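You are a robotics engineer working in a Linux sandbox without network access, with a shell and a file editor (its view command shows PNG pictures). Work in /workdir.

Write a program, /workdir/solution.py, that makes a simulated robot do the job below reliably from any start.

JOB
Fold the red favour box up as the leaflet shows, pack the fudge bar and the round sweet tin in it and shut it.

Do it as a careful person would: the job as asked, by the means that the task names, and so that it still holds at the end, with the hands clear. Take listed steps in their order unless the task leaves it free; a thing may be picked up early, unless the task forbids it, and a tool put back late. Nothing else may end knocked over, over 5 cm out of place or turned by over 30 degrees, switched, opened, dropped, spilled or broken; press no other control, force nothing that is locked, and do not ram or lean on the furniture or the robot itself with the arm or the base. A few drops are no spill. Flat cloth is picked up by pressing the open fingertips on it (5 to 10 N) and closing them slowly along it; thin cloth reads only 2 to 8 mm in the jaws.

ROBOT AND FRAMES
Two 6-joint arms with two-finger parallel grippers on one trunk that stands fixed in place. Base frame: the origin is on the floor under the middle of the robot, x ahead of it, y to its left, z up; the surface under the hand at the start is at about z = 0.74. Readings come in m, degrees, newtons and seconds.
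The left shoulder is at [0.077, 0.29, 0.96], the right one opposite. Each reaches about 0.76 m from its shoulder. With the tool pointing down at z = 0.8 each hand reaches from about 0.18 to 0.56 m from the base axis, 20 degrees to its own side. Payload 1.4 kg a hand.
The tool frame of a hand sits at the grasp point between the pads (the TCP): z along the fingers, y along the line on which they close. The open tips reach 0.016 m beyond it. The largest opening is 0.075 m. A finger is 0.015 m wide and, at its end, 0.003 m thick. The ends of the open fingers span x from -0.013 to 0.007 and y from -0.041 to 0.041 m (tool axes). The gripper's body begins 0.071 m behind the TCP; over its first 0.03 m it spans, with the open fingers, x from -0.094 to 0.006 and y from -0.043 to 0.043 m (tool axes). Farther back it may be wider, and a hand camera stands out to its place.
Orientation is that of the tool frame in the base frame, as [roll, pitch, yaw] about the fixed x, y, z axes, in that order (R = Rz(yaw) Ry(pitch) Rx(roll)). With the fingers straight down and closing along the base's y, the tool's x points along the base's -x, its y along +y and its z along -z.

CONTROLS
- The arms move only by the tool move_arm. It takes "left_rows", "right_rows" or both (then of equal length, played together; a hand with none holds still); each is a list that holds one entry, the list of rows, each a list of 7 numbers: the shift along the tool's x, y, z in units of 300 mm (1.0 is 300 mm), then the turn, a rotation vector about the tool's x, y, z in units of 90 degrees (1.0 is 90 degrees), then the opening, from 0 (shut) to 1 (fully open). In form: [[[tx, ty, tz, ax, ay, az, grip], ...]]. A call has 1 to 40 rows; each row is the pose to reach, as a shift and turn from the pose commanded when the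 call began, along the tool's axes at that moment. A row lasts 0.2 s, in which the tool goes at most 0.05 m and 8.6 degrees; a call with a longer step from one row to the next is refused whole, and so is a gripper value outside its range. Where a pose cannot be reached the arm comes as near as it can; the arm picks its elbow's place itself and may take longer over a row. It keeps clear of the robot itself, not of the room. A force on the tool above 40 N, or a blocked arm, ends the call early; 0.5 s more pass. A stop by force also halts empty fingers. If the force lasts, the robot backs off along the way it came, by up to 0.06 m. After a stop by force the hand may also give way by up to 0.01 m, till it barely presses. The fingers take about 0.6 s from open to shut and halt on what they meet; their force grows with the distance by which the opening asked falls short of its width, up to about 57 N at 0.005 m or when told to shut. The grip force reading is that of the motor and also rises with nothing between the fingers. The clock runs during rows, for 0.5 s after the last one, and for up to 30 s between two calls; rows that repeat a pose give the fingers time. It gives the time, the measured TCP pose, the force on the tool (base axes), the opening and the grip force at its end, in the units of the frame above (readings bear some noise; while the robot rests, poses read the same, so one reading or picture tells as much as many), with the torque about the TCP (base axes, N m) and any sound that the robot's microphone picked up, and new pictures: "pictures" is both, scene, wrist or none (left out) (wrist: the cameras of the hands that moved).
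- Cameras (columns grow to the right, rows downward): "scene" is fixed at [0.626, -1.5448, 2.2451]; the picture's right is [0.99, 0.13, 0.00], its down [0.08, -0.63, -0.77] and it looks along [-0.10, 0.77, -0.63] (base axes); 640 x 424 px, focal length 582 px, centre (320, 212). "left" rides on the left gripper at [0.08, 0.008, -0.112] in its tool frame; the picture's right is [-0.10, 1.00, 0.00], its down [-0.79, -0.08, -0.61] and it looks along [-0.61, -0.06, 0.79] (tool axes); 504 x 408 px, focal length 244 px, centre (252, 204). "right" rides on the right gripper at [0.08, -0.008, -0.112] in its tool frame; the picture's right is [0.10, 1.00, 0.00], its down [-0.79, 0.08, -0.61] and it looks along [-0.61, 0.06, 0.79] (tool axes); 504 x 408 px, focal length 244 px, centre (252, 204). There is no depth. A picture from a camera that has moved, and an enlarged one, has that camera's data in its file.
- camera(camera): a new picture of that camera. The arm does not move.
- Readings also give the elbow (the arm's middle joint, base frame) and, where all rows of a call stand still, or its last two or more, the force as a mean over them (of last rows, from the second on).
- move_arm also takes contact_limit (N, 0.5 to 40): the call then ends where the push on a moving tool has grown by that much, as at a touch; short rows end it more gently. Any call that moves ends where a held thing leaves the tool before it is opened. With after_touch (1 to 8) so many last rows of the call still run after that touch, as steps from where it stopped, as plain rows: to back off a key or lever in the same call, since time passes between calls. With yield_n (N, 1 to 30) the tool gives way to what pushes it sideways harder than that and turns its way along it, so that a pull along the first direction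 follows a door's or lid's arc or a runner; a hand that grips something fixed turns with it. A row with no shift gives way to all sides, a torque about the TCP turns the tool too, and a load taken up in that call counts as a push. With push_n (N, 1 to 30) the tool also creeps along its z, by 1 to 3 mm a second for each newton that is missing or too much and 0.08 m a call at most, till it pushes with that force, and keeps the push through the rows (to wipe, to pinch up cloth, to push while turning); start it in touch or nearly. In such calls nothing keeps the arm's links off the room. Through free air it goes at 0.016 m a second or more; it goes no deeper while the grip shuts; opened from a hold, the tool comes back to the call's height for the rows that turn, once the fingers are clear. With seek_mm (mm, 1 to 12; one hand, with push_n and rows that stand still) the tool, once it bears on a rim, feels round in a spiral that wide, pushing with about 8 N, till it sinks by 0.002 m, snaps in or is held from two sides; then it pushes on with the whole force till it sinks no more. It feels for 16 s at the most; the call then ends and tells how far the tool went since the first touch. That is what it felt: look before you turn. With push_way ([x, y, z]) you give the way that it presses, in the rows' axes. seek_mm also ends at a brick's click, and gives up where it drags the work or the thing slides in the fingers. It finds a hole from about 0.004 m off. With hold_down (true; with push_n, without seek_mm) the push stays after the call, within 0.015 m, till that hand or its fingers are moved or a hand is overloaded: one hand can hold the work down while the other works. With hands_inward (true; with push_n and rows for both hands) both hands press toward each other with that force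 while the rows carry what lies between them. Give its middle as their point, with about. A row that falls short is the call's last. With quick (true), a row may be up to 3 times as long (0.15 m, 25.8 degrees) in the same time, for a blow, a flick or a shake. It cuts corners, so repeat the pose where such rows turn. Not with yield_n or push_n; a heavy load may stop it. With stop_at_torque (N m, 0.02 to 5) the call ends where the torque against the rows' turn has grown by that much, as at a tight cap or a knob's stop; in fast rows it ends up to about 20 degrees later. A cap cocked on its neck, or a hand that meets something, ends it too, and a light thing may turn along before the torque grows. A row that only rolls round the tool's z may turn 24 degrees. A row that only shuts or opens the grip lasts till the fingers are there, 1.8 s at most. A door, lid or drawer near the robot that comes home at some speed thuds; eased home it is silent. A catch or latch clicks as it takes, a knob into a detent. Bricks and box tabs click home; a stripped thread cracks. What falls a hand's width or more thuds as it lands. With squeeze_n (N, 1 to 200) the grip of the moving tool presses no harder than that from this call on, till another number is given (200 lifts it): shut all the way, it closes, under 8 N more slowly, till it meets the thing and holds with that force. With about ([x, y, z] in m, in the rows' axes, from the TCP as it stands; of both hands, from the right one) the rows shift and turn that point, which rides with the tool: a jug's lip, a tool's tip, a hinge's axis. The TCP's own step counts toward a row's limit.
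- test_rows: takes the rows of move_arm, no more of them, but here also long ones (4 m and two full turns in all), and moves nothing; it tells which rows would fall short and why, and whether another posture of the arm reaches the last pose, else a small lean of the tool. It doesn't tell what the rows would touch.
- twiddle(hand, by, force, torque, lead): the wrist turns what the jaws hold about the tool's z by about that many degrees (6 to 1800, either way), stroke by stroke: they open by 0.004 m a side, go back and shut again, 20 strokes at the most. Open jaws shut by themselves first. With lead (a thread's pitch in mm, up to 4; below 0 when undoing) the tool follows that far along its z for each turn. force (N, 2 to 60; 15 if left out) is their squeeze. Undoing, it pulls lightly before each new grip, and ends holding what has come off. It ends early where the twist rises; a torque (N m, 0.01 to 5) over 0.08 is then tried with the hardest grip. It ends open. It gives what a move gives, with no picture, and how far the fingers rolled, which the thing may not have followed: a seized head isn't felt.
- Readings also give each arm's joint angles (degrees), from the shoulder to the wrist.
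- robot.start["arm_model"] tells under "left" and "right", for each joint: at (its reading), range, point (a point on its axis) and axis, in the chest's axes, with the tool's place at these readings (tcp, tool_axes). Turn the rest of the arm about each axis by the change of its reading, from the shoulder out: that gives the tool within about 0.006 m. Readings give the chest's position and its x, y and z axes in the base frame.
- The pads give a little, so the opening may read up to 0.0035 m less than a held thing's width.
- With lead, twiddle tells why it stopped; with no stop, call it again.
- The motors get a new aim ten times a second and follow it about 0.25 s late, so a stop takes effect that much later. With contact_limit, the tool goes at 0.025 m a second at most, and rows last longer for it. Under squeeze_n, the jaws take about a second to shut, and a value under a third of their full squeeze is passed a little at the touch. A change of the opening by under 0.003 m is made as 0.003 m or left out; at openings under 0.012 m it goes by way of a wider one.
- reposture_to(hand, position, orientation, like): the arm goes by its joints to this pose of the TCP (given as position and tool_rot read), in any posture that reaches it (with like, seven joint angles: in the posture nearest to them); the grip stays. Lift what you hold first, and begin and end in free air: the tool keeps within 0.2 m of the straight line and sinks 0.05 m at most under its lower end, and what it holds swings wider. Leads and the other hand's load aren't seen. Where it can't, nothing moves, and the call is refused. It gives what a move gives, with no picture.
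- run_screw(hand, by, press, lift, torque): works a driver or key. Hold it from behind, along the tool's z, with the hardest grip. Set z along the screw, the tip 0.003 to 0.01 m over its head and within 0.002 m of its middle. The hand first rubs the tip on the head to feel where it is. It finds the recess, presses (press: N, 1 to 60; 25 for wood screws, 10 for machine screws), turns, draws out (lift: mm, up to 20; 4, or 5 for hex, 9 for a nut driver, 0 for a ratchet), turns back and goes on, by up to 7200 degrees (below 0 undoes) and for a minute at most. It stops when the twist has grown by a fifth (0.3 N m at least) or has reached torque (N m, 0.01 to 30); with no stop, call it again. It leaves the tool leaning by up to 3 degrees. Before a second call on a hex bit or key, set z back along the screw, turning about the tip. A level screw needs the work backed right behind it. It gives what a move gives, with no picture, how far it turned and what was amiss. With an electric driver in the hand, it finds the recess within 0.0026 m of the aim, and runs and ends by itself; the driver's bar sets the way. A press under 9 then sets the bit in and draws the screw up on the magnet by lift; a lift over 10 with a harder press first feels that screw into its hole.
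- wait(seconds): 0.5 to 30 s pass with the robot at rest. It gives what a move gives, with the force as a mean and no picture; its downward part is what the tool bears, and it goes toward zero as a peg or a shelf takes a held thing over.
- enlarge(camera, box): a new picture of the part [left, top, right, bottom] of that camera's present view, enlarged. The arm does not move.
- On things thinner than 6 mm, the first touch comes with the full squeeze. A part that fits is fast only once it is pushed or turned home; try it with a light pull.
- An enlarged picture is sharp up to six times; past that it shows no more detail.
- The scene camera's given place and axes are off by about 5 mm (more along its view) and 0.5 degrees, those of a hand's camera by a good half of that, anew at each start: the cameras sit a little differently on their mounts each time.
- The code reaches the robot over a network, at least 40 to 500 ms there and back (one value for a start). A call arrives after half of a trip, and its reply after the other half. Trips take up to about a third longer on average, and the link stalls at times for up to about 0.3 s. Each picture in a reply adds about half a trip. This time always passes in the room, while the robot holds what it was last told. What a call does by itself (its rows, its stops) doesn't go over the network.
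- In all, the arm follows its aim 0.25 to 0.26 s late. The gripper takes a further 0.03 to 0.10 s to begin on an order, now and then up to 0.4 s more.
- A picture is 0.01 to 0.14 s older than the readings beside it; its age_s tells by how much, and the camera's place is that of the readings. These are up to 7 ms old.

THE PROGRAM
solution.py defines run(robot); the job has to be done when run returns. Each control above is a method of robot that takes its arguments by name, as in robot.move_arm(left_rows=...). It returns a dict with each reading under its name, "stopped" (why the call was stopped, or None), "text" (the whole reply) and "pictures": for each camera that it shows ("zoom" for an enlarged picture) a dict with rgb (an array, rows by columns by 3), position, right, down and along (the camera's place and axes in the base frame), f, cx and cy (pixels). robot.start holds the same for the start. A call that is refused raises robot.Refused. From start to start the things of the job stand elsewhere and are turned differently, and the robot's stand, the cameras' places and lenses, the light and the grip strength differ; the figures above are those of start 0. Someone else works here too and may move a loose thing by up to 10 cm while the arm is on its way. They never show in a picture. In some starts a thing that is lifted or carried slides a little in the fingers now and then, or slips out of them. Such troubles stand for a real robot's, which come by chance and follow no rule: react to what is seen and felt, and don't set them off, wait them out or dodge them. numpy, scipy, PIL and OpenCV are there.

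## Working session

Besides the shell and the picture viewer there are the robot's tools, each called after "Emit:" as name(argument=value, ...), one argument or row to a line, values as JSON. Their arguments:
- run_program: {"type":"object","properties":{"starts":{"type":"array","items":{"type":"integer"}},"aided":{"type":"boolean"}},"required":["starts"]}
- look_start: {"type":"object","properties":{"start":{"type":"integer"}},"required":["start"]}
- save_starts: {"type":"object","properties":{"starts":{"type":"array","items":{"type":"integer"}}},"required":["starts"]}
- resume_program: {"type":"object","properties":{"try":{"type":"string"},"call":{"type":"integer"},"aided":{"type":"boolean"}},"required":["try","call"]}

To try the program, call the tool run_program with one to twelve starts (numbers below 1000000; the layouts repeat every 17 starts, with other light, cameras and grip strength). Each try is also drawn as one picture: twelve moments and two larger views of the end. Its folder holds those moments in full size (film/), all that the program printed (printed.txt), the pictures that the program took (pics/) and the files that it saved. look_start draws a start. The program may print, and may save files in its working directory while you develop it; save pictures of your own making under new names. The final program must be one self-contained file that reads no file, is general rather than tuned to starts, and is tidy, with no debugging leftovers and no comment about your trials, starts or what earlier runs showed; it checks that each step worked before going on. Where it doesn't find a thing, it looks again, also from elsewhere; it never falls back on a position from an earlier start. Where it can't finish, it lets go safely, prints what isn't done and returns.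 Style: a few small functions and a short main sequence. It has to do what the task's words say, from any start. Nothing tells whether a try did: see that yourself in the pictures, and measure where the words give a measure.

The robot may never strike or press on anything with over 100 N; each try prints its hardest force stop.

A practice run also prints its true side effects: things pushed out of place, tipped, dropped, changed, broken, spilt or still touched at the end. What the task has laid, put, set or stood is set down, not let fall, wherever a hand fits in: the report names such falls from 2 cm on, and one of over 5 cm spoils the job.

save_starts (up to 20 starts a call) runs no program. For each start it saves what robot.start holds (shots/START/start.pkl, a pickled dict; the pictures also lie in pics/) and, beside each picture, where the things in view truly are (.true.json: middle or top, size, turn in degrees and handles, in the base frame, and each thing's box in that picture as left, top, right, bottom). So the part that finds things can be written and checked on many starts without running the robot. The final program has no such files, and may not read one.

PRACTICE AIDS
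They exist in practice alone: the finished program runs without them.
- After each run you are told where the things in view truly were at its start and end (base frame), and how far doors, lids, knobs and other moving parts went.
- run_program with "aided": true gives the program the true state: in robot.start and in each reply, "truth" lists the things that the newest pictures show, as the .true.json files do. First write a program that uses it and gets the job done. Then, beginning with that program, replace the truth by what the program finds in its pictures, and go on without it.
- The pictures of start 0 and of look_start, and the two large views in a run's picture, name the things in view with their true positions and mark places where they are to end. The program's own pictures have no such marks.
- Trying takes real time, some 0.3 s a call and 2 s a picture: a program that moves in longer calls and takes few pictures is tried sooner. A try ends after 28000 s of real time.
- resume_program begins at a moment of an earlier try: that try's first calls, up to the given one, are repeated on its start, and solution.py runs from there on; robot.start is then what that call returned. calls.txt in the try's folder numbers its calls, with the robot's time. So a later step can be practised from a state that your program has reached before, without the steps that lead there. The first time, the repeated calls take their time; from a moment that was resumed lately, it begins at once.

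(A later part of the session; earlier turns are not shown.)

```bash
cd /workdir/dev; cat > sim.py <<'E'
"""Local MuJoCo stand-in for the robot API (dev only)."""
import mujoco,pickle,json,sys,copy
from scipy.spatial import ConvexHull
from PIL import Image
exec(open('/workdir/dev/src/a_geom.py').read())
import util
KP=np.array([400,400,400,22,15,15.]);KD=np.array([25,25,18,1.2,.7,.3]);DEAD=np.array([.05,.25,.2,.5,.55,.5])
def S(v): return ' '.join(f'{x:.6g}' for x in np.ravel(v))
def quat(T): return S(np.roll(Rotation.from_matrix(T[:3,:3]).as_quat(),1))
def prism(o,t=CARD/2): return np.r_[o+t*Z,o-t*Z]
def boxv(c,h): return np.array([np.add(c,np.multiply(h,(a,b,d))) for a in(-1,1) for b in(-1,1) for d in(-1,1)])
def cyl(a,b,r,n=10):
    a,b=np.array(a,float),np.array(b,float);u=unit(np.cross(b-a,[.3,.5,.8]));v=unit(np.cross(b-a,u))
    return np.array([p+r*(u*cos(t)+v*sin(t)) for p in(a,b) for t in np.arange(n)*360/n])
SECT=[(16,-5,4.7,0,2.2),(13,-7.5,6.1,0,2.5),(-15,-30,6.5,.5,7.5),(-43,-62,7,1.5,19),(-52,-94,7,2,20),(-71,-94,7,2,20)]
def fing(i,j,sd): return np.array([(x,sd*y,z) for z,x0,x1,y0,y1 in SECT[i:j+1] for x in(x0,x1) for y in(y0,y1)])/1000
RED=(200,55,45);DARK=(60,58,56)
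class Refused(Exception): pass
class Sim:
    Refused=Refused
    def __init__(s,n,box=None,K=3.7,yld=29,mu=1.0,mucard=.5,rho=.45,seed=None,err=1):
        rng=s.rng=np.random.default_rng(n if seed is None else seed);st=util.start(n%17);tr=util.truth(n%17);s.yld=np.radians(yld)
        b=tr['red favour box'];box=box or (*b['centre'][:2],b['yaw'])
        s.vis=[];A=[];s.sc=st['pictures']['scene']
        def mesh(body,v,col,name=None,cls='hand',draw=True):
            k=len(A);A.append(f'<mesh name="m{k}" vertex="{S(v)}"/>')
            if draw: s.vis.append((body,v,col))
            return f'<geom name="{name or body}#{k}" type="mesh" mesh="m{k}" class="{cls}"/>'
        def bx(body,c,h,col,cls,name=None,draw=True):
            A.append('')
            if draw: s.vis.append((body,boxv(c,h),col))
            return f'<geom name="{name or body}#{len(A)-1}" type="box" pos="{S(c)}" size="{S(h)}" class="{cls}"/>'
        def cap(body,a,b,r,col,name):
            A.append('');s.vis.append((body,cyl(a,b,r),col));return f'<geom name="{name}#{len(A)-1}" type="capsule" fromto="{S([a,b])}" size="{r}" class="hand"/>'
        def panel(nm):
            p=PANELS[nm];o=p.outline;g=''
            if nm=='floor':
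                s.vis.append((nm,prism(o),RED));g=bx(nm,(0,0,0),(.099,.0665,.0014),RED,'card',draw=False)
                for sd in(1,-1):
                    g+=bx(nm,(sd*.106,0,0),(.0022,.0665,.0014),RED,'card',draw=False)
                    for y,h in((0,.02),(.058,.0085),(-.058,.0085)): g+=bx(nm,(sd*.1014,y,0),(.0024,h,.0014),RED,'card',draw=False)
                head=f'<body name="floor" pos="{box[0]} {box[1]} {TABLE+CARD/2}" quat="{quat(pose(turn=box[2]*Z))}"><freejoint name="floor"/>'
            else:
                if len(o)==4:
                    s.vis.append((nm,prism(o),RED));h=np.ptp(o,axis=0)/2+CARD/2*Z
                    if 'inner' in nm:h[1]=.0615
                    g=bx(nm,(o.max(0)+o.min(0))/2,h,RED,'card',draw=False)
                else: g=mesh(nm,prism(o),RED,cls='card')
                if 'inner' in nm:
                    for y in(.0348,-.0348): g+=bx(nm,(np.sign(o[0,0])*.245,y,0),(.0015,.0135,.0012),(220,200,190),'card')
                l=apply(inv(p.hinge),o);k=K*np.ptp(l[abs(l[:,1])<1e-4,0])
                head=f'<body name="{nm}"><joint name="{nm}" pos="{S(p.hinge[:3,3])}" axis="{S(p.hinge[:3,0])}" stiffness="{k}" damping="{k*.03}" frictionloss="{k*.015}" armature="2e-5" range="-100 175"/>'
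            return head+g+''.join(panel(c) for c in PANELS if PANELS[c].parent==nm)+'</body>'
        s.off={};s.shift={};s.mount={};s.tmount={};arms='';act=''
        for h in FOOT:
            s.off[h]=np.r_[rng.normal(0,.15,3),rng.normal(0,1.8,3)]*err;s.shift[h]=np.r_[np.radians(s.off[h][3])*.24,0,0]+rng.normal(0,.002,3)*err
            T=pose(st[h+'_position'],Rotation.from_euler('xyz',st[h+'_tool_rot'],degrees=True).as_rotvec(degrees=True));p=st['pictures'][h]
            s.mount[h]=inv(T)@pose(p['position'],Rotation.from_matrix(np.stack([p['right'],p['down'],p['along']],1)).as_rotvec(degrees=True))
            s.tmount[h]=s.mount[h]@pose(rng.normal(0,.0025,3)*err,rng.normal(0,.2,3)*err)
            a='';H=h[0].upper()
            for i,(sh,ax) in enumerate(LINKS):
                nm=f'{h}{i}';a+=f'<body name="{nm}" gravcomp="1" pos="{S(FOOT[h]+s.shift[h] if i==0 else sh)}"><inertial pos="{S(CENTRES[i])}" mass="{max(.2,MASSES[i])}" diaginertia=".002 .002 .002"/><joint name="{nm}" axis="{S(ax)}" damping="{KD[i]}" armature=".01" frictionloss="{np.radians(DEAD[i])*KP[i]*rng.uniform(.8,1.25)}" solimpfriction=".999 .9999 .001" solreffriction=".004 1"/>'
                act+=f'<position name="{nm}" joint="{nm}" kp="{KP[i]}"/>'
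                if i==1:a+=cap(nm,(0,0,.05),(0,0,.264),.035,(225,225,225),H+'upper')
                if i==2:a+=cap(nm,(-.06,0,.04),(-.06,0,.245),.032,(225,225,225),H+'fore')
                if i==3:a+=cap(nm,(-.045,0,.01),(-.06,0,.074),.03,DARK,H+'wrist')
                if i==4:a+=cap(nm,(0,0,-.01),(0,0,.06),.03,DARK,H+'motor')
            a+=f'<body name="{h}" gravcomp="1" pos="{S(-WRIST)}">'+bx(h,(-.044,0,-.086),(.05,.043,.015),DARK,'hand',H+'rails')+bx(h,(.04,0,-.116),(.045,.012,.005),DARK,'hand',H+'bracket',False)
            a+=mesh(h,apply(s.mount[h],boxv((0,0,-.012),(.021,.021,.012)))*(1,1,1)-s.mount[h][1,3]*Y,DARK,H+'camera')
            for sd in(1,-1):
                nm=f'{h}f{sd}';a+=f'<body name="{nm}" gravcomp="1"><inertial pos="0 0 -.05" mass=".07" diaginertia="1e-4 1e-4 1e-4"/><joint name="{nm}" type="slide" axis="0 {sd} 0" range="0 .0375" damping="40" armature="1"/>'+''.join(mesh(nm,fing(i,j,sd),DARK,H+f'f{sd:+d}'[:2]+t) for i,j,t in((0,2,''),(2,3,'mid'),(3,5,'top')))+'</body>'
            arms+=a+'</body>'*7;act+=f'<position name="{h}g" joint="{h}f1" kp="45600" forcerange="-114 114"/>'
        f,t=tr['fudge bar'],tr['round sweet tin'];mid=(np.array(f['centre'])+t['centre'])/2;d=np.subtract(f['centre'],t['centre'])
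        items=f'<body name="board" pos="{S(mid[:2])} .7445" euler="0 0 {np.degrees(np.arctan2(d[1],d[0]))}"><freejoint/>'+bx('board',(0,0,0),(.11,.07,.0045),(225,190,130),'item')+'</body>'
        items+=f'<body name="fudge" pos="{S(f["centre"][:2])} .7585" euler="0 0 {f["yaw"]}"><freejoint name="fudge"/>'+bx('fudge',(0,0,0),(.045,.022,.0095),(205,220,235),'item')+'</body>'
        items+=f'<body name="tin" pos="{S(t["centre"][:2])} .759"><freejoint name="tin"/>'+mesh('tin',cyl((0,0,-.01),(0,0,.01),.027,20),(30,30,70),cls='item')+'</body>'
        xml=f'''<mujoco><option timestep=".002" integrator="implicitfast" cone="elliptic" impratio="50" tolerance="1e-7"/>
<default><geom solref=".005 1" solimp=".98 .999 .0005"/><default class="card"><geom density="{rho/CARD}" friction="{mucard}"/></default><default class="item"><geom density="800" friction=".5"/></default><default class="hand"><geom density="1" friction="{mu}" contype="2" conaffinity="1"/></default></default>
<asset>{''.join(A)}</asset><worldbody><geom name="table#" type="plane" pos="0 0 {TABLE}" size="2 2 1" friction=".5"/>{bx('world',(-.03,0,.88),(.16,.47,.04),(30,30,30),'item','beam')}{panel('floor')}{arms}{items}</worldbody>
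<equality><joint joint1="leftf1" joint2="leftf-1" solref=".004 1" solimp=".99 .999 .001"/><joint joint1="rightf1" joint2="rightf-1" solref=".004 1" solimp=".99 .999 .001"/></equality><actuator>{act}</actuator></mujoco>'''
        m=s.m=mujoco.MjModel.from_xml_string(xml);d=s.d=mujoco.MjData(m)
        s.ci=np.array([m.joint(c).qposadr[0] for c in CREASES]);s.qi={h:np.array([m.joint(f'{h}{i}').qposadr[0] for i in range(6)]) for h in FOOT};s.ai={h:m.actuator(h+'0').id for h in FOOT}
        s.cmd={};s.q={};s.g={h:JAWS for h in FOOT};s.gnow=dict(s.g);s.touch={};s.hook=None
        for h in FOOT:
            s.cmd[h]=pose(st[h+'_position'],Rotation.from_euler('xyz',st[h+'_tool_rot'],degrees=True).as_rotvec(degrees=True));s.q[h]=joints_for(h,s.cmd[h])
            d.qpos[s.qi[h]]=d.ctrl[s.ai[h]:s.ai[h]+6]=np.radians(s.q[h]+s.off[h])
            for sd in(1,-1): d.joint(f'{h}f{sd}').qpos=JAWS/2
        s.faces=[]
        for body,v,col in s.vis:
            Hh=ConvexHull(v);E=np.unique(Hh.equations.round(5),axis=0)
            for e in E:
                P=v[abs(v@e[:3]+e[3])<3e-5]
                if len(P)<3: continue
                u=unit(P[0]-P.mean(0));P=P[np.argsort(np.arctan2((P-P.mean(0))@np.cross(e[:3],u),(P-P.mean(0))@u))];c=col
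                if col==RED and abs(e[2])<.5:
                    mid=P.mean(0)*(1,1,0)+e[:3]*.001
                    if not any(((mid-o.outline)*np.cross(np.roll(o.outline,-1,0)-o.outline,Z)).sum(1).max()<0 for o in PANELS.values()): c=(105,75,55)
                if body=='tin' and e[2]>.5:c=(235,235,235)
                s.faces.append((m.body(body).id,P,e[:3],np.array(c)))
        s.step(.1);s.start=s.reply();s.start['pictures']={c:s.picture(c) for c in('scene','left','right')}
    def step(s,dt,to={}):
        m,d=s.m,s.d;n=max(1,round(dt/.01));q0={h:s.q[h].copy() for h in FOOT}
        for k in range(n):
            for h in FOOT:
                if h in to: s.q[h]=q0[h]+(to[h]-q0[h])*(k+1)/n
                a=s.ai[h];d.ctrl[a:a+6]+=(np.radians(s.q[h]+s.off[h])-d.ctrl[a:a+6])*.09
                s.gnow[h]+=np.clip(s.g[h]-s.gnow[h],-.00125,.00125);d.ctrl[a+6]=s.gnow[h]/2-(.003 if s.gnow[h]==0 else 0)
            mujoco.mj_step(m,d,5)
            m.qpos_spring[s.ci]=np.clip(m.qpos_spring[s.ci],d.qpos[s.ci]-s.yld,d.qpos[s.ci]+s.yld)
            if k%10==9:
                for key,f in s.contacts().items(): s.touch[key]=max(s.touch.get(key,0),norm(f))
        if s.hook: s.hook(s)
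    def contacts(s):
        m,d=s.m,s.d;o={};f=np.zeros(6)
        for i in np.nonzero((m.geom_contype[d.contact.geom]==2).any(1))[0]:
            c=d.contact[i];mujoco.mj_contactForce(m,d,i,f);a,b=[m.geom(g).name.split('#')[0] for g in c.geom];sg=1
            if m.geom_contype[c.geom[0]]!=2:a,b,sg=b,a,-1
            o[a,b]=o.get((a,b),0)+sg*f[:3]@c.frame.reshape(3,3)
        return o
    def body(s,n):
        b=s.d.body(n);T=pose(b.xpos);T[:3,:3]=b.xmat.reshape(3,3);return T
    def links(s,h): return link_poses(h,np.degrees(s.d.qpos[s.qi[h]])-s.off[h])
    def wrench(s,h):
        L=s.links(h);ax=np.array([T[:3,:3]@a for T,(_,a) in zip(L,LINKS)])
        return -np.linalg.lstsq(np.c_[np.cross(ax,L[6,:3,3]-L[:6,:3,3]),ax],s.d.actuator_force[s.ai[h]:s.ai[h]+6],rcond=.01)[0]
    def reply(s,stopped=None,text=''):
        r=dict(stopped=stopped,text=text,clock=s.d.time)
        for h in FOOT:
            T=s.links(h)[-1];w=s.wrench(h)
            r.update({h+'_position':T[:3,3].round(4).tolist(),h+'_tool_rot':Rotation.from_matrix(T[:3,:3]).as_euler('xyz',degrees=True).round(1).tolist(),h+'_ft_force':w[:3].tolist(),h+'_torque':w[3:].tolist(),
                      h+'_gripper_width':round(2*float(s.d.joint(h+'f1').qpos[0]),4),h+'_grip_force':round(abs(s.d.actuator_force[s.ai[h]+6])/2,1)})
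        r['truth']=[dict(name='red favour box '+c,now=float(np.degrees(s.d.qpos[i]))) for c,i in zip(CREASES,s.ci)]
        for b,n in(('floor','red favour box'),('fudge','fudge bar'),('tin','round sweet tin')):
            B=s.body(b);r['truth'].append(dict(name=n,centre=B[:3,3].tolist(),yaw=np.degrees(np.arctan2(B[1,0],B[0,0])),tilt=round(np.degrees(np.arccos(min(1,B[2,2]))))))
        return r
    def move_arm(s,left_rows=None,right_rows=None,squeeze_n=None,pictures=None):
        R={h:np.array(r[0]) for h,r in(('left',left_rows),('right',right_rows)) if r};C=dict(s.cmd);stopped=None;text=''
        for h,r in R.items():
            P=[np.eye(4)]+[pose(x[:3]*.3,x[3:6]*90) for x in r]
            if len(r)>40 or any(norm((a-b)[:3,3])>.05 or norm(turn_of(inv(a)@b))>8.6 for a,b in zip(P,P[1:])): raise Refused('step')
            if squeeze_n: s.m.actuator_forcerange[s.ai[h]+6,0]=-2*min(57,squeeze_n)
        s.step(.1)
        for k in range(len(r)):
            to={}
            for h,r in R.items():
                T=C[h]@pose(r[k,:3]*.3,r[k,3:6]*90);to[h]=np.clip(joints_for(h,T),LOWEST-1,HIGHEST+1);s.cmd[h]=link_poses(h,to[h])[-1];s.g[h]=r[k,6]*JAWS
                if abs(s.cmd[h]-T).max()>.003: text='approached as far as the arm can'
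            s.step(.2,to)
            for h in R:
                if norm(s.wrench(h)[:3])>40: stopped=f'force {s.wrench(h)[:3].round()}';s.cmd[h]=s.links(h)[-1];s.q[h]=joints_for(h,s.cmd[h])
            if stopped or text: break
        s.step(.5);return s.reply(stopped,text)
    def reposture_to(s,hand,position,orientation):
        s.cmd[hand]=pose(position,Rotation.from_euler('xyz',orientation,degrees=True).as_rotvec(degrees=True));q=joints_for(hand,s.cmd[hand])
        s.step(.1+abs(q-s.q[hand]).max()/60,{hand:q});s.step(.4);return s.reply()
    def wait(s,seconds): s.step(seconds);return s.reply()
    def camera(s,camera): s.step(.1);return dict(s.reply(),pictures={camera:s.picture(camera)})
    def enlarge(s,camera,box): return dict(s.reply(),pictures={'zoom':s.picture(camera,box)})
    def picture(s,c,box=None):
        if c=='scene':
            p=s.sc;C=pose(p['position']);C[:3,:3]=np.stack([p['right'],p['down'],p['along']],1);Ct=C;f,W,H=p['f'],640,424
        else: C=s.links(c)[-1]@s.mount[c];Ct=s.body(c)@s.tmount[c];f,W,H=243.6,504,408
        cx,cy=W/2,H/2
        if box: k=W/(box[2]-box[0]);f*=k;cx=(cx-box[0])*k;cy=(cy-box[1])*k;H=round((box[3]-box[1])*k)
        return dict(rgb=s.render(Ct,f,cx,cy,W,H),position=C[:3,3],right=C[:3,0],down=C[:3,1],along=C[:3,2],f=f,cx=cx,cy=cy)
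    def render(s,C,f,cx,cy,W,H,ss=2):
        f,cx,cy,W,H=f*ss,cx*ss,cy*ss,W*ss,H*ss;I=inv(C);u=((np.arange(W)+.5-cx)/f).astype(np.float32);v=((np.arange(H)+.5-cy)/f).astype(np.float32)
        im=np.empty((H,W,3),np.uint8);im[:]=(170,182,184);zb=np.zeros((H,W),np.float32);TT={};sun=I[:3,:3]@unit(np.array([-.3,-.4,1]))
        for b,P,n,col in s.faces:
            if b not in TT: TT[b]=I@s.body(b)
            T=TT[b];n=T[:3,:3]@n;P=P@T[:3,:3].T+T[:3,3];dd=n@P[0]
            if dd>-1e-6 or P[:,2].max()<.02: continue
            if P[:,2].min()<.02:
                Q=[]
                for a,c in zip(P,np.roll(P,-1,0)):
                    if a[2]>=.02:Q.append(a)
                    if (a[2]<.02)!=(c[2]<.02):Q.append(a+(c-a)*(.02-a[2])/(c[2]-a[2]))
                P=np.array(Q)
            U=P[:,:2]/P[:,2:]*f+(cx-.5,cy-.5);lo=np.maximum(U.min(0),0).astype(int);hi=np.minimum(U.max(0)+2,(W,H)).astype(int)
            if (hi<=lo).any(): continue
            M=np.zeros((hi-lo)[::-1],np.uint8);cv2.fillConvexPoly(M,((U-lo)*16).round().astype(np.int32),1,shift=4)
            n32=(n/dd).astype(np.float32);w=np.minimum(n32[0]*u[None,lo[0]:hi[0]]+n32[1]*v[lo[1]:hi[1],None]+n32[2],np.float32(1/P[:,2].min()));z=zb[lo[1]:hi[1],lo[0]:hi[0]];M=(M>0)&(w>z);z[M]=w[M]
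            im[lo[1]:hi[1],lo[0]:hi[0]][M]=col*(.7+.3*(n@sun))
        return cv2.resize(im,(W//ss,H//ss),interpolation=cv2.INTER_AREA)
    def view(s,eye,at,f=700,W=400,H=300):
        z=unit(np.subtract(at,eye));x=unit(np.cross(z,Z));C=pose(eye);C[:3,:3]=np.stack([x,np.cross(z,x),z],1);return s.render(C,f,W/2,H/2,W,H)
    def set_angles(s,a):
        for k,v in a.items():
            for c,i in zip(CREASES,s.ci):
                if k in c: s.d.qpos[i]=s.m.qpos_spring[i]=np.radians(v)
        s.step(.3)
E
cat > harness.py <<'E'

# ================= dev harness
import builtins,pickle,base64,zlib,traceback,time
from PIL import Image
np.set_printoptions(precision=1,suppress=True,linewidth=200)
_log=open('log.txt','w');DEV=dict(n=0,T={},k=0,shots=[])
def print(*a): builtins.print(*a,file=_log,flush=True)
def abbr(n): return ''.join(w[0] for w in n.split())
_call=Rig.call
def _logged(rig,control,**kw):
    r=_call(rig,control,**kw);DEV['n']+=1;DEV['rig']=rig
    for x in r.get('truth',[]): DEV['T'][x['name'].replace('red favour box ','')]=dict(x,n=DEV['n'])
    for l in r.get('text','').split('\n'):
        if l and not l.startswith(('clock','left_','right_','chest')) and not any(k in l for k in('joints allow','as was asked','its own','taken','stops so far')): print('  NOTE',DEV['n'],l[:200])
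    if r.get('stopped') and hasattr(rig.robot,'touch'): print('  STOP',r['stopped'])
    return r
Rig.call=_logged
def tbox():
    b=DEV['T']['red favour box'];return pose(b['centre'],b['yaw']*Z)
def tang(c): return DEV['T'].get(c,{}).get('now',0)
def tstr(every=False):
    if 'red favour box' not in DEV['T']: return ''
    b=DEV['T']['red favour box'];old=DEV.setdefault('old',{});o=f"[{b['centre'][0]*1000:.0f} {b['centre'][1]*1000:.0f} {b['centre'][2]*1000-741.4:.0f} {b['yaw']:.0f} {b.get('tilt')}]"
    for c in CREASES:
        if abs(tang(c)-(0 if every else old.get(c,0)))>1.4: o+=f" {abbr(c)}:{tang(c):.0f}";old[c]=tang(c)
    return o
def show(arm,tag='',pt=(0,0,TIP)):
    rig=arm.rig;B=inv(rig.box);t=''
    if hasattr(rig.robot,'touch'): t=' '.join(f"{a}/{abbr(b) if b!='table' else 'T'}={f:.0f}" for (a,b),f in rig.robot.touch.items() if f>.3);rig.robot.touch.clear()
    I=lambda v:' '.join(str(int(round(x))) for x in v)
    print(DEV['n'],tag,arm.hand[0],'tip',I(apply(B@arm.tool,pt)*1000),'err',I((apply(B@arm.tool,pt)-apply(B@arm.goal,pt))*1000),'F',I(B[:3,:3]@rig.readings[arm.hand+'_ft_force']),f"w{arm.width*1000:.1f}/{rig.readings[arm.hand+'_grip_force']:.0f}",tstr(),t)
def save(im,name=None):
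    DEV['k']+=1;Image.fromarray(im).save(f"{name or 'z'}{DEV['k']}.png")
def zoom(rig,at=(0,0,.05),half=.16,eye=(.5,-.3,.35)):
    P=apply(rig.box,at)
    if hasattr(rig.robot,'view'): return save(rig.robot.view(apply(rig.box,np.add(at,eye)),P,150*norm(eye)/half))
    p=DEV['scene'];d=P-p['position'];z=d@p['along'];u=p['cx']+p['f']*(d@p['right'])/z;v=p['cy']+p['f']*(d@p['down'])/z;w=p['f']*half/z
    save(rig.call('enlarge',camera='scene',box=[int(max(0,u-w*1.3)),int(max(0,v-w)),int(min(640,u+w*1.3)),int(min(424,v+w))])['pictures']['zoom']['rgb'])
def overlay(t,shot,x,due,ok):
    im=shot.rgb.copy()
    for q,o in zip(project(shot,t.edges(shot,x)[0])[due],ok[due]): cv2.circle(im,tuple(q.round().astype(int).tolist()),1,(0,255,0) if o else (0,0,255),-1)
    return im
_shoot=Arm.shoot
def _kept(arm):
    s=_shoot(arm);t=arm.rig.tracker
    pickle.dump(dict(shot=tuple(s._replace(rgb=cv2.imencode('.png',s.rgb)[1])),state=t.state,doubt=t.doubt,mounts=t.mounts,T=DEV['T'],n=DEV['n']),open(f"shot{DEV['n']:03d}.pkl",'wb'));return s
Arm.shoot=_kept
def mark(rig,name):
    st=dict(dev={k:v for k,v in DEV.items() if k!='rig'},tracker=rig.tracker.__dict__,arms=[{k:v for k,v in a.__dict__.items() if k!='rig'} for a in rig.arms],
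            rig={k:v for k,v in rig.__dict__.items() if k not in('robot','readings','left','right','arms','tracker')},readings={k:v for k,v in rig.readings.items() if k not in('pictures','truth','arm_model')})
    pickle.dump(st,open(f'mark_{name}.pkl','wb'));print('MARK',name,DEV['n'],f"t={rig.readings['clock']:.0f}",tstr(True))
    if hasattr(rig.robot,'view'): pickle.dump(rig.robot,open(f'sim_{name}.pkl','wb'))
def restore(robot,st):
    rig=Rig.__new__(Rig);rig.__dict__.update(st['rig']);rig.robot=robot;rig.readings=st['readings'];rig.tracker=Tracker.__new__(Tracker);rig.tracker.__dict__.update(st['tracker']);DEV.update(st['dev']);DEV['k']=0
    rig.left,rig.right=rig.arms=Arm.__new__(Arm),Arm.__new__(Arm)
    for a,d in zip(rig.arms,st['arms']): a.__dict__.update(d);a.rig=rig
    return rig
def run(robot):
    if RESUME: rig=restore(robot,pickle.loads(zlib.decompress(base64.b64decode(RESUME))))
    else:
        rig=Rig(robot);DEV['scene']={k:v for k,v in robot.start['pictures']['scene'].items() if k!='rgb'}
        for x in robot.start.get('truth',[]): DEV['T'][x['name'].replace('red favour box ','')]=x
    try:
        for name in TODO: globals()['st_'+name](rig);mark(rig,name)
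    except Exception: print(traceback.format_exc(-3)[-600:]);show(rig.left);show(rig.right);zoom(rig)
E
cat > go.py <<'E'
"""go.py real|local START stage,stage [from=mark[@rundir]] [k=v sim options]"""
import sys,os,glob,zlib,base64,pickle,re,time
os.environ['OPENBLAS_NUM_THREADS']='1'
sys.path.insert(0,'/workdir/dev')
mode,start,todo=sys.argv[1],int(sys.argv[2]),sys.argv[3].split(',');opt=dict(a.split('=',1) for a in sys.argv[4:])
frm=opt.pop('from',None);cols=int(opt.pop('cols',4));exp=opt.pop('exp','exp.py');quiet=opt.pop('q',0);wd=opt.pop('wd',f'/tmp/loc{start}');res=''
if frm:
    if mode=='local': f=f'{wd}/mark_{frm}.pkl'
    else: f=sorted(glob.glob(f"/workdir/runs/{frm.split('@')[1] if '@' in frm else ''}*_start{start}/mark_{frm.split('@')[0]}.pkl"))[-1]
    res=base64.b64encode(zlib.compress(open(f,'rb').read())).decode()
    if mode=='real': print('resume try',f.split('/')[-2],'call',pickle.load(open(f,'rb'))['dev']['n'])
src=''.join(open(f).read() for f in sorted(glob.glob('/workdir/dev/src/*.py')))+open('/workdir/dev/harness.py').read()+open('/workdir/dev/'+exp).read()+f'\nTODO={todo!r}\nRESUME={res!r}\n'+opt.pop('set','')+'\n'
if mode=='real': open('/workdir/solution.py','w').write(src);sys.exit()
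import sim,util
os.makedirs(wd,exist_ok=True);os.chdir(wd)
for f in glob.glob('*.png'): os.remove(f)
open('prog.py','w').write(src);t0=time.time()
robot=pickle.load(open(f'sim_{frm}.pkl','rb')) if frm else sim.Sim(start,**{k:eval(v) for k,v in opt.items()})
G={};exec(compile(src,wd+'/prog.py','exec'),G);G['run'](robot)
if not quiet:
    print(open('log.txt').read(),f'real {time.time()-t0:.0f}s')
    f=sorted(glob.glob('z*.png'),key=lambda s:int(re.findall(r'\d+',s)[0]))
    if f: util.montage(f,cols,'/workdir/pics/z.png')
E
cat > exp.py <<'E'
def see(arm,keep=False):
    t=arm.rig.tracker;shot=arm.shoot();t.reset(JITTER,JITTER_SPREAD,0)
    t.state,t.doubt,due,ok=t.fit(shot,t.state);save(overlay(t,shot,t.state,due,ok),'z' if keep else 'o')
    print(DEV['n'],'see',arm.hand[0],ok.sum(),due.sum(),(t.state[:2]*1000),t.state[5].round(1),*[f"{abbr(c)}:{t.angle(c):.0f}" for c in CREASES if abs(t.angle(c))>1.4],'true',tstr(True))
def moved(rig,mm=5,deg=2,**ang):
    t=rig.tracker;t.reset([0,1,5],[mm/1000,mm/1000,deg])
    for i,c in enumerate(CREASES):
        if abbr(c) in ang: t.reset([6+i],8,tang(c) if ang[abbr(c)] is None else ang[abbr(c)])
def down(arm,place,yaw=0,tilt=(0,0)):
    out=unit((place-FOOT[arm.hand])*(1,1,0));side=np.cross(Z,out)
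    return hand_at(place,-Z+out*np.tan(np.radians(tilt[0]))+side*np.tan(np.radians(tilt[1])),-out*cos(yaw)-side*sin(yaw))
def park(arm): arm.travel(down(arm,np.array([.3,.33 if arm.hand=='left' else -.25,1.0])))
def st_cal(rig):
    t=rig.tracker;t.state[:2]=tbox()[:2,3];t.state[5]=turn_of(tbox())[2]
    for a in rig.arms: a.synchronise()
    park(rig.left)
    for a,views in((rig.right,[((.36,.04,.9),0,(35,0)),((.3,.05,.87),55,(25,10)),((.4,.05,.87),-55,(25,-10))]),(rig.left,[((.38,.2,.92),0,(25,0)),((.36,.15,.87),70,(0,25)),((.38,.28,.87),-70,(0,-25))])):
        for p,yaw,tilt in views: a.travel(down(a,np.array(p),yaw,tilt));see(a)
        if a is rig.right: park(a)
def st_drag(rig):
    a=rig.left;G=pose((.37,.17,TABLE+CARD/2),-20*Z)
    for _ in range(2):
        T=hand_at((0,.05,CARD/2),-Z,-X);B=rig.box
        a.travel(B@pose(.05*Z)@T);see(a);a.move([B@T]);a.move([B@T],force=-10*Z);show(a,'press')
        a.move([G@T],force=-10*Z+5*unit((G@T-B@T)[:3,3]));show(a,'dragged');a.move([a.tool,pose(.08*Z)@a.goal])
        t=rig.tracker;t.state[:2]+=tbox()[:2,3]-B[:2,3];t.state[5]=turn_of(tbox())[2];moved(rig,15,3);see(a)
def st_pinch(rig):
    a=rig.left;H=rig.hinge('front wall');x=-.03
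    def P(roll,w): return H@pose((x,-.005,CARD/2),roll*X)@hand_at((0,0,0),(-.2,0,-1),X,(0,w/2,TIP))
    a.travel(pose(.05*Z)@P(-1.6,JAWS));see(a);pt=(0,JAWS/2,TIP)
    a.move([pose(.008*Z)@P(-1.6,JAWS)]);a.trim();show(a,'hover',pt)
    a.move([P(-1.6,JAWS)]*2,force=[0*Z,-12*Z],point=(0,.025,TIP));show(a,'press',pt)
    a.move([P(-1.6,.07)],force=-16*Z,point=(0,.025,TIP),jaws=.055,squeeze_n=16);show(a,'squeeze',pt)
    a.move([P(r,.066) for r in(5,15,25,35,45)],force=-22*Z,point=pt);show(a,'rolled',pt);zoom(rig)
    a.move([P(15,.066)],force=-15*Z,point=pt);a.move([P(15,.07)],force=-3*Z,jaws=JAWS,squeeze_n=200);a.move([pose(.08*Z)@P(0,.07)]);show(a,'off')
    moved(rig,fw=None);see(a)
def st_back(rig):
    a,b=rig.left,rig.right;B=rig.box
    lean=lambda deg,p,pt=(0,0,TIP):B@hand_at(p,(.15,-sin(deg),-cos(deg)),-X,pt)
    a.travel(lean(25,(-.04,.328,.05)),jaws=0);see(a)
    T=B@hand_at((-.02,.02,CARD/2),(0.1,sin(45),-cos(45)),-X)
    b.travel(pose(.05*Z)@T,jaws=0);b.move([T,T],force=[0*Z,-22*Z]);show(b,'hold');zoom(rig,(0,.1,.05),.25)
    R=B[:3,:3]
    a.move([lean(25,(-.04,.328,.006))]);a.trim();a.move([lean(25,(-.04,.326,-.0005))],force=-2*Z);show(a,'down')
    a.move([lean(25,(-.04,.322,-.0005))],force=R@(0,-5,0));show(a,'push')
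    def edge(e,ang):
        al=np.cumsum([ang,.8*e,.27*e]);L=np.array([.0649,.1293,.0613]);return np.array([-.04,.0665+L@cos(al),L@sin(al)]),al[-1]
    for seq in([(3,3),(6,6),(10,10)],[(15,15),(20,20),(29,29)],[(29,40),(29,50),(29,60)],[(29,70),(29,80),(29,90)]):
        Ps=[];Fs=[]
        for e,ang in seq:
            p,al=edge(e,ang);r=unit((p-(0,.0665,0))*(0,1,1));Ps.append(lean(min(60,25+ang),p-r*.008*min(1,ang/30)));Fs.append(R@(-3*r+1.6*e/29*np.cross(X,r)))
        a.move(Ps,force=Fs);show(a,ang);zoom(rig,(0,.1,.1),.25)
    a.move([lean(45,(-.04,.2,.28)),lean(45,(-.04,.3,.25))]);show(a,'off');zoom(rig,(0,.1,.1),.25)
E
python3 go.py local 15 cal,drag,pinch,back
```

```text
Traceback (most recent call last):
  File "/workdir/dev/go.py", line 18, in <module>
    robot=pickle.load(open(f'sim_{frm}.pkl','rb')) if frm else sim.Sim(start,**{k:eval(v) for k,v in opt.items()})
                                                               ~~~~~~~^^^^^^^^^^^^^^^^^^^^^^^^^^^^^^^^^^^^^^^^^^^^
  File "/workdir/dev/sim.py", line 81, in __init__
    m=s.m=mujoco.MjModel.from_xml_string(xml);d=s.d=mujoco.MjData(m)
          ~~~~~~~~~~~~~~~~~~~~~~~~~~~~~~^^^^^
ValueError: Error: mesh 'm40' not found in geom 12
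Element name 'right front ear#40', id 12, line 3
```

```bash
cd /workdir/dev; sed -i "s/        xml=f'''<mujoco>/        blank=panel('floor');xml=f'''<mujoco>/; s/{panel('floor')}{arms}/{blank}{arms}/" sim.py; python3 go.py local 15 cal,drag,pinch,back
```

```text
  STOP force [ 47. -31.  18.]
Traceback (most recent call last):
  File "/tmp/loc15/prog.py", line 650, in st_cal
    for p,yaw,tilt in views: a.travel(down(a,np.array(p),yaw,tilt));see(a)
                             ~~~~~~~~^^^^^^^^^^^^^^^^^^^^^^^^^^^^^^
  File "/tmp/loc15/prog.py", line 516, in travel
    self.follow([(joints, self.preload, jaws) for joints in way])
    ~~~~~~~~~~~^^^^^^^^^^^^^^^^^^^^^^^^^^^^^^^^^^^^^^^^^^^^^^^^^^
  File "/tmp/loc15/prog.py", line 472, in follow
    raise Failed(f"the {self.hand} hand was stopped on its way")
Failed: the right hand was stopped on its way

4  l tip -86 35 259 err 0 0 0 F -9 -11 -9 w75.0/0 [346 249 -0 -38 0] 
4  r tip 445 -525 193 err 0 0 0 F -15 -3 -5 w75.0/0 [346 249 -0 -38 0] 
 real 1s
```

```bash
cd /workdir/dev; sed -i "s/return -np.linalg.lstsq(np.c_\[np.cross(ax,L\[6,:3,3\]-L\[:6,:3,3\]),ax\],s.d.actuator_force\[s.ai\[h\]:s.ai\[h\]+6\],rcond=.01)/return np.linalg.lstsq(np.c_[np.cross(ax,L[6,:3,3]-L[:6,:3,3]),ax],s.d.qfrc_constraint[s.qi[h]-1],rcond=.03)/" sim.py; python3 go.py local 15 cal,drag,pinch,back
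```

```text
5 see r 234 261 [340.  249.2] -38.6 true [346 249 -0 -38 0]
7 see r 245 285 [338.4 249.5] -38.1 true [346 249 -0 -38 0]
9 see r 161 166 [337.  249.9] -37.7 true [346 249 -0 -38 0]
12 see l 158 163 [343.7 249.1] -37.8 true [346 249 -0 -38 0]
14 see l 211 236 [343.7 248.1] -37.8 true [346 249 -0 -38 0]
16 see l 159 175 [343.6 249. ] -37.8 true [346 249 -0 -38 0]
MARK cal 16 t=31 [346 249 -0 -38 0]
18 see l 101 177 [343.7 249. ] -37.8 true [346 249 -0 -38 0]
20 press l tip 1 50 0 err 1 0 -1 F 3 2 12 w75.0/0 [346 249 -0 -38 0] Lf-/f=7
21 dragged l tip 55 2 0 err 1 1 -1 F -18 -1 10 w75.0/0 [362 193 -0 -35 0] Lf-/f=29 Lf+/bw=22
23 see l 134 180 [359.9 193.2] -34.4 true [362 193 -0 -35 0]
25 see l 104 177 [360.  193.2] -34.4 true [362 193 -0 -35 0]
27 press l tip 1 50 0 err 1 1 -2 F 4 0 12 w75.0/0 [362 193 -0 -35 0] Lf-/f=7 Lf+/bw=4
28 dragged l tip 8 34 0 err -1 -1 -2 F -18 -1 9 w75.1/1 [361 187 -0 -34 0] Lf-/f=13 Lf+/bw=12
30 see l 136 183 [359.3 186.9] -33.7 true [361 187 -0 -34 0]
MARK drag 30 t=44 [361 187 -0 -34 0]
32 see l 136 157 [359.3 187. ] -33.7 true [361 187 -0 -34 0]
34 hover l tip 30 -62 9 err 0 0 0 F 3 -1 7 w75.0/0 [361 187 -0 -34 0] Lf+/bw=7 Lf-/f=1
35 press l tip 29 -62 1 err -1 0 -1 F 2 0 16 w75.0/0 [361 187 -0 -34 0] Lf+/f=10
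36 squeeze l tip 29 -60 1 err -1 -1 -1 F 7 -5 16 w67.8/16 [361 187 0 -34 0] Lf+/f=26 Lf-/fw=17
37 rolled l tip 28 -58 -5 err -2 0 -4 F -12 -13 19 w54.4/7 [360 187 0 -34 0] Lf+/f=34 Lf-/fw=21
40 off l tip 30 -97 81 err 0 0 0 F -2 2 -7 w75.0/0 [361 188 -0 -34 0] Lf+/f=17
41 see l 140 160 [359.5 187.9] -33.8 true [361 188 -0 -34 0]
MARK pinch 41 t=58 [361 188 -0 -34 0]
Traceback (most recent call last):
  File "/tmp/loc15/prog.py", line 631, in run
    for name in TODO: globals()['st_'+name](rig);mark(rig,name)
                      ~~~~~~~~~~~~~~~~~~~~~^^^^^
  File "/tmp/loc15/prog.py", line 672, in st_back
    a.travel(lean(25,(-.04,.328,.05)),jaws=0);see(a)
    ~~~~~~~~^^^^^^^^^^^^^^^^^^^^^^^^^^^^^^^^^
  File "/tmp/loc15/prog.py", line 513, in travel
    raise Failed(f"the {self.hand} hand cannot reach its place")
Failed: the left hand cannot reach its place

41  l tip 30 -98 81 err 0 0 0 F -2 2 -7 w75.0/0 [361 188 -0 -34 0] 
41  r tip 199 -396 258 err -1 -1 0 F 5 6 3 w75.0/0 [361 188 -0 -34 0] 
 real 23s
```

```bash
cd /workdir/dev; python3 go.py real 15 cal,drag,pinch
```

```text
(no output)
```

Emit:
run_program(
  starts=[15],
  aided=true,
)

```text
start 15: the program crashed; ended at 41 s after 20 calls; force stops 0; side effects: favour is still touched; favour back is still touched; picture: runs/020_start15/film.png
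truly, at the start (base frame, m): red favour box middle [0.346, 0.249, 0.741], turned -38.0 degrees; fudge bar middle [0.623, -0.015, 0.758], turned -164.0 degrees; red favour box inside top [0.348, 0.252, 0.743], turned -38.0 degrees; round sweet tin middle [0.645, -0.118, 0.759], turned -168.0 degrees; water jug middle [0.531, -0.629, 0.865], turned 135.0 degrees; red favour box left outer wall middle [0.235, 0.335, 0.741], turned to 0.0 degrees (shut 90.0, open 0.0); red favour box front wall middle [0.286, 0.171, 0.741], turned to 0.0 degrees (shut 90.0, open 0.0); red favour box left front ear middle [0.18, 0.254, 0.741], turned to -0.0 degrees (shut 90.0, open 0.0); red favour box left wall top middle [0.206, 0.357, 0.741], turned to 0.0 degrees (shut 90.0, open 0.0); red favour box back wall middle [0.407, 0.327, 0.741], turned to -0.0 degrees (shut 90.0, open 0.0); red favour box left back ear middle [0.299, 0.409, 0.741], turned to 0.0 degrees (shut 90.0, open 0.0); red favour box left inner wall middle [0.178, 0.379, 0.741], turned to 0.0 degrees (shut 90.0, open 0.0); red favour box right outer wall middle [0.457, 0.163, 0.741], turned to 0.0 degrees (shut 90.0, open 0.0); red favour box right front ear middle [0.393, 0.089, 0.741], turned to -0.0 degrees (shut 90.0, open 0.0); red favour box right back ear middle [0.513, 0.244, 0.741], turned to 0.0 degrees (shut 90.0, open 0.0); red favour box lid middle [0.466, 0.404, 0.741], turned to 0.0 degrees (shut 90.0, open 0.0)
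truly, at the end (base frame, m): red favour box middle [0.346, 0.249, 0.741], turned -38.0 degrees; fudge bar middle [0.623, -0.015, 0.758], turned -164.0 degrees; red favour box inside top [0.348, 0.252, 0.743], turned -38.0 degrees; round sweet tin middle [0.645, -0.118, 0.759], turned -168.0 degrees; red favour box back wall middle [0.407, 0.327, 0.741], turned to 0.0 degrees (shut 90.0, open 0.0); red favour box left back ear middle [0.299, 0.409, 0.741], turned to 0.0 degrees (shut 90.0, open 0.0); red favour box right back ear middle [0.513, 0.244, 0.741], turned to 0.0 degrees (shut 90.0, open 0.0); red favour box front wall middle [0.286, 0.171, 0.742], turned to 0.0 degrees (shut 90.0, open 0.0); red favour box left outer wall middle [0.235, 0.335, 0.741], turned to 0.0 degrees (shut 90.0, open 0.0); red favour box lid middle [0.466, 0.404, 0.741], turned to 0.0 degrees (shut 90.0, open 0.0); red favour box right outer wall middle [0.457, 0.163, 0.741], turned to 0.0 degrees (shut 90.0, open 0.0); red favour box left wall top middle [0.206, 0.357, 0.741], turned to -0.0 degrees (shut 90.0, open 0.0); red favour box right wall top middle [0.486, 0.141, 0.741], turned to -0.0 degrees (shut 90.0, open 0.0); red favour box left lid wing middle [0.371, 0.48, 0.741], turned to 0.0 degrees (shut 90.0, open 0.0); red favour box right lid wing middle [0.563, 0.331, 0.741], turned to 0.0 degrees (shut 90.0, open 0.0); red favour box left front ear middle [0.18, 0.254, 0.741], turned to 0.0 degrees (shut 90.0, open 0.0)
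truly, parts that move: red favour box left outer wall turns from 90 (shut) to 0 (open) degrees: 0 at the start, 0 to 0 on the way, 0 at the end; red favour box front wall turns from 90 (shut) to 0 (open) degrees: 0 at the start, 0 to 0 on the way, 0 at the end; red favour box left front ear turns from 90 (shut) to 0 (open) degrees: -0 at the start, -0 to -0 on the way, 0 at the end; red favour box left wall top turns from 90 (shut) to 0 (open) degrees: 0 at the start, 0 to 0 on the way, -0 at the end; red favour box back wall turns from 90 (shut) to 0 (open) degrees: -0 at the start, -0 to -0 on the way, 0 at the end; red favour box left back ear turns from 90 (shut) to 0 (open) degrees: 0 at the start, 0 to 0 on the way, 0 at the end; red favour box left inner wall turns from 90 (shut) to 0 (open) degrees: 0 at the start, 0 to 0 on the way, 0 at the end; red favour box right outer wall turns from 90 (shut) to 0 (open) degrees: 0 at the start, 0 to 0 on the way, 0 at the end
Traceback (most recent call last):
  File "solution.py", line 631, in run
    for name in TODO: globals()['st_'+name](rig);mark(rig,name)
                      ~~~~~~~~~~~~~~~~~~~~~^^^^^
  File "solution.py", line 656, in st_drag
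    a.travel(B@pose(.05*Z)@T);see(a);a.move([B@T]);a.move([B@T],force=-10*Z);show(a,'press')
                                                                             ~~~~^^^^^^^^^^^
  File "solution.py", line 596, in show
    if hasattr(rig.robot,'touch'): t=' '.join(f"{a}/{abbr(b) if b!='table' else 'T'}={f:.0f}" for (a,b),f in rig.robot.touch.items() if f>.3);rig.robot.touch.clear()
                                                                                                             ^^^^^^^^^^^^^^^^^^^^^
AttributeError: 'function' object has no attribute 'items'

During handling of the above exception, another exception occurred:

Traceback (most recent call last):
  File "solution.py", line 632, in run
    except Exception: print(traceback.format_exc(-3)[-600:]);show(rig.left);show(rig.right);zoom(rig)
                                                             ~~~~^^^^^^^^^^
  File "solution.py", line 596, in show
    if hasattr(rig.robot,'touch'): t=' '.join(f"{a}/{abbr(b) if b!='table' else 'T'}={f:.0f}" for (a,b),f in rig.robot.touch.items() if f>.3);rig.robot.touch.clear()
                                                                                                             ^^^^^^^^^^^^^^^^^^^^^
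AttributeError: 'function' object has no attribute 'items'
```

```bash
cd /workdir/dev; ./last.sh 2
```

```text
/workdir/runs/020_start15
5 see r 230 256 [340.7 244.5] -36.9 true [346 249 -0 -38 0]
7 see r 225 285 [341.9 244.6] -38.0 true [346 249 -0 -38 0]
9 see r 162 168 [344.2 243.8] -38.7 true [346 249 -0 -38 0]
12 see l 150 165 [347.3 243.5] -38.7 true [346 249 -0 -38 0]
14 see l 220 236 [346.2 242.5] -38.4 true [346 249 -0 -38 0]
16 see l 160 180 [345.1 242.8] -38.3 true [346 249 -0 -38 0]
MARK cal 16 t=35 [346 249 -0 -38 0]
18 see l 109 178 [345.1 242.9] -38.3 true [346 249 -0 -38 0]
e 656, in st_drag
    a.travel(B@pose(.05*Z)@T);see(a);a.move([B@T]);a.move([B@T],force=-10*Z);show(a,'press')
                                                                             ~~~~^^^^^^^^^^^
  File "solution.py", line 596, in show
    if hasattr(rig.robot,'touch'): t=' '.join(f"{a}/{abbr(b) if b!='table' else 'T'}={f:.0f}" for (a,b),f in rig.robot.touch.items() if f>.3);rig.robot.touch.clear()
                                                                                                             ^^^^^^^^^^^^^^^^^^^^^
AttributeError: 'function' object has no attribute 'items'
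```

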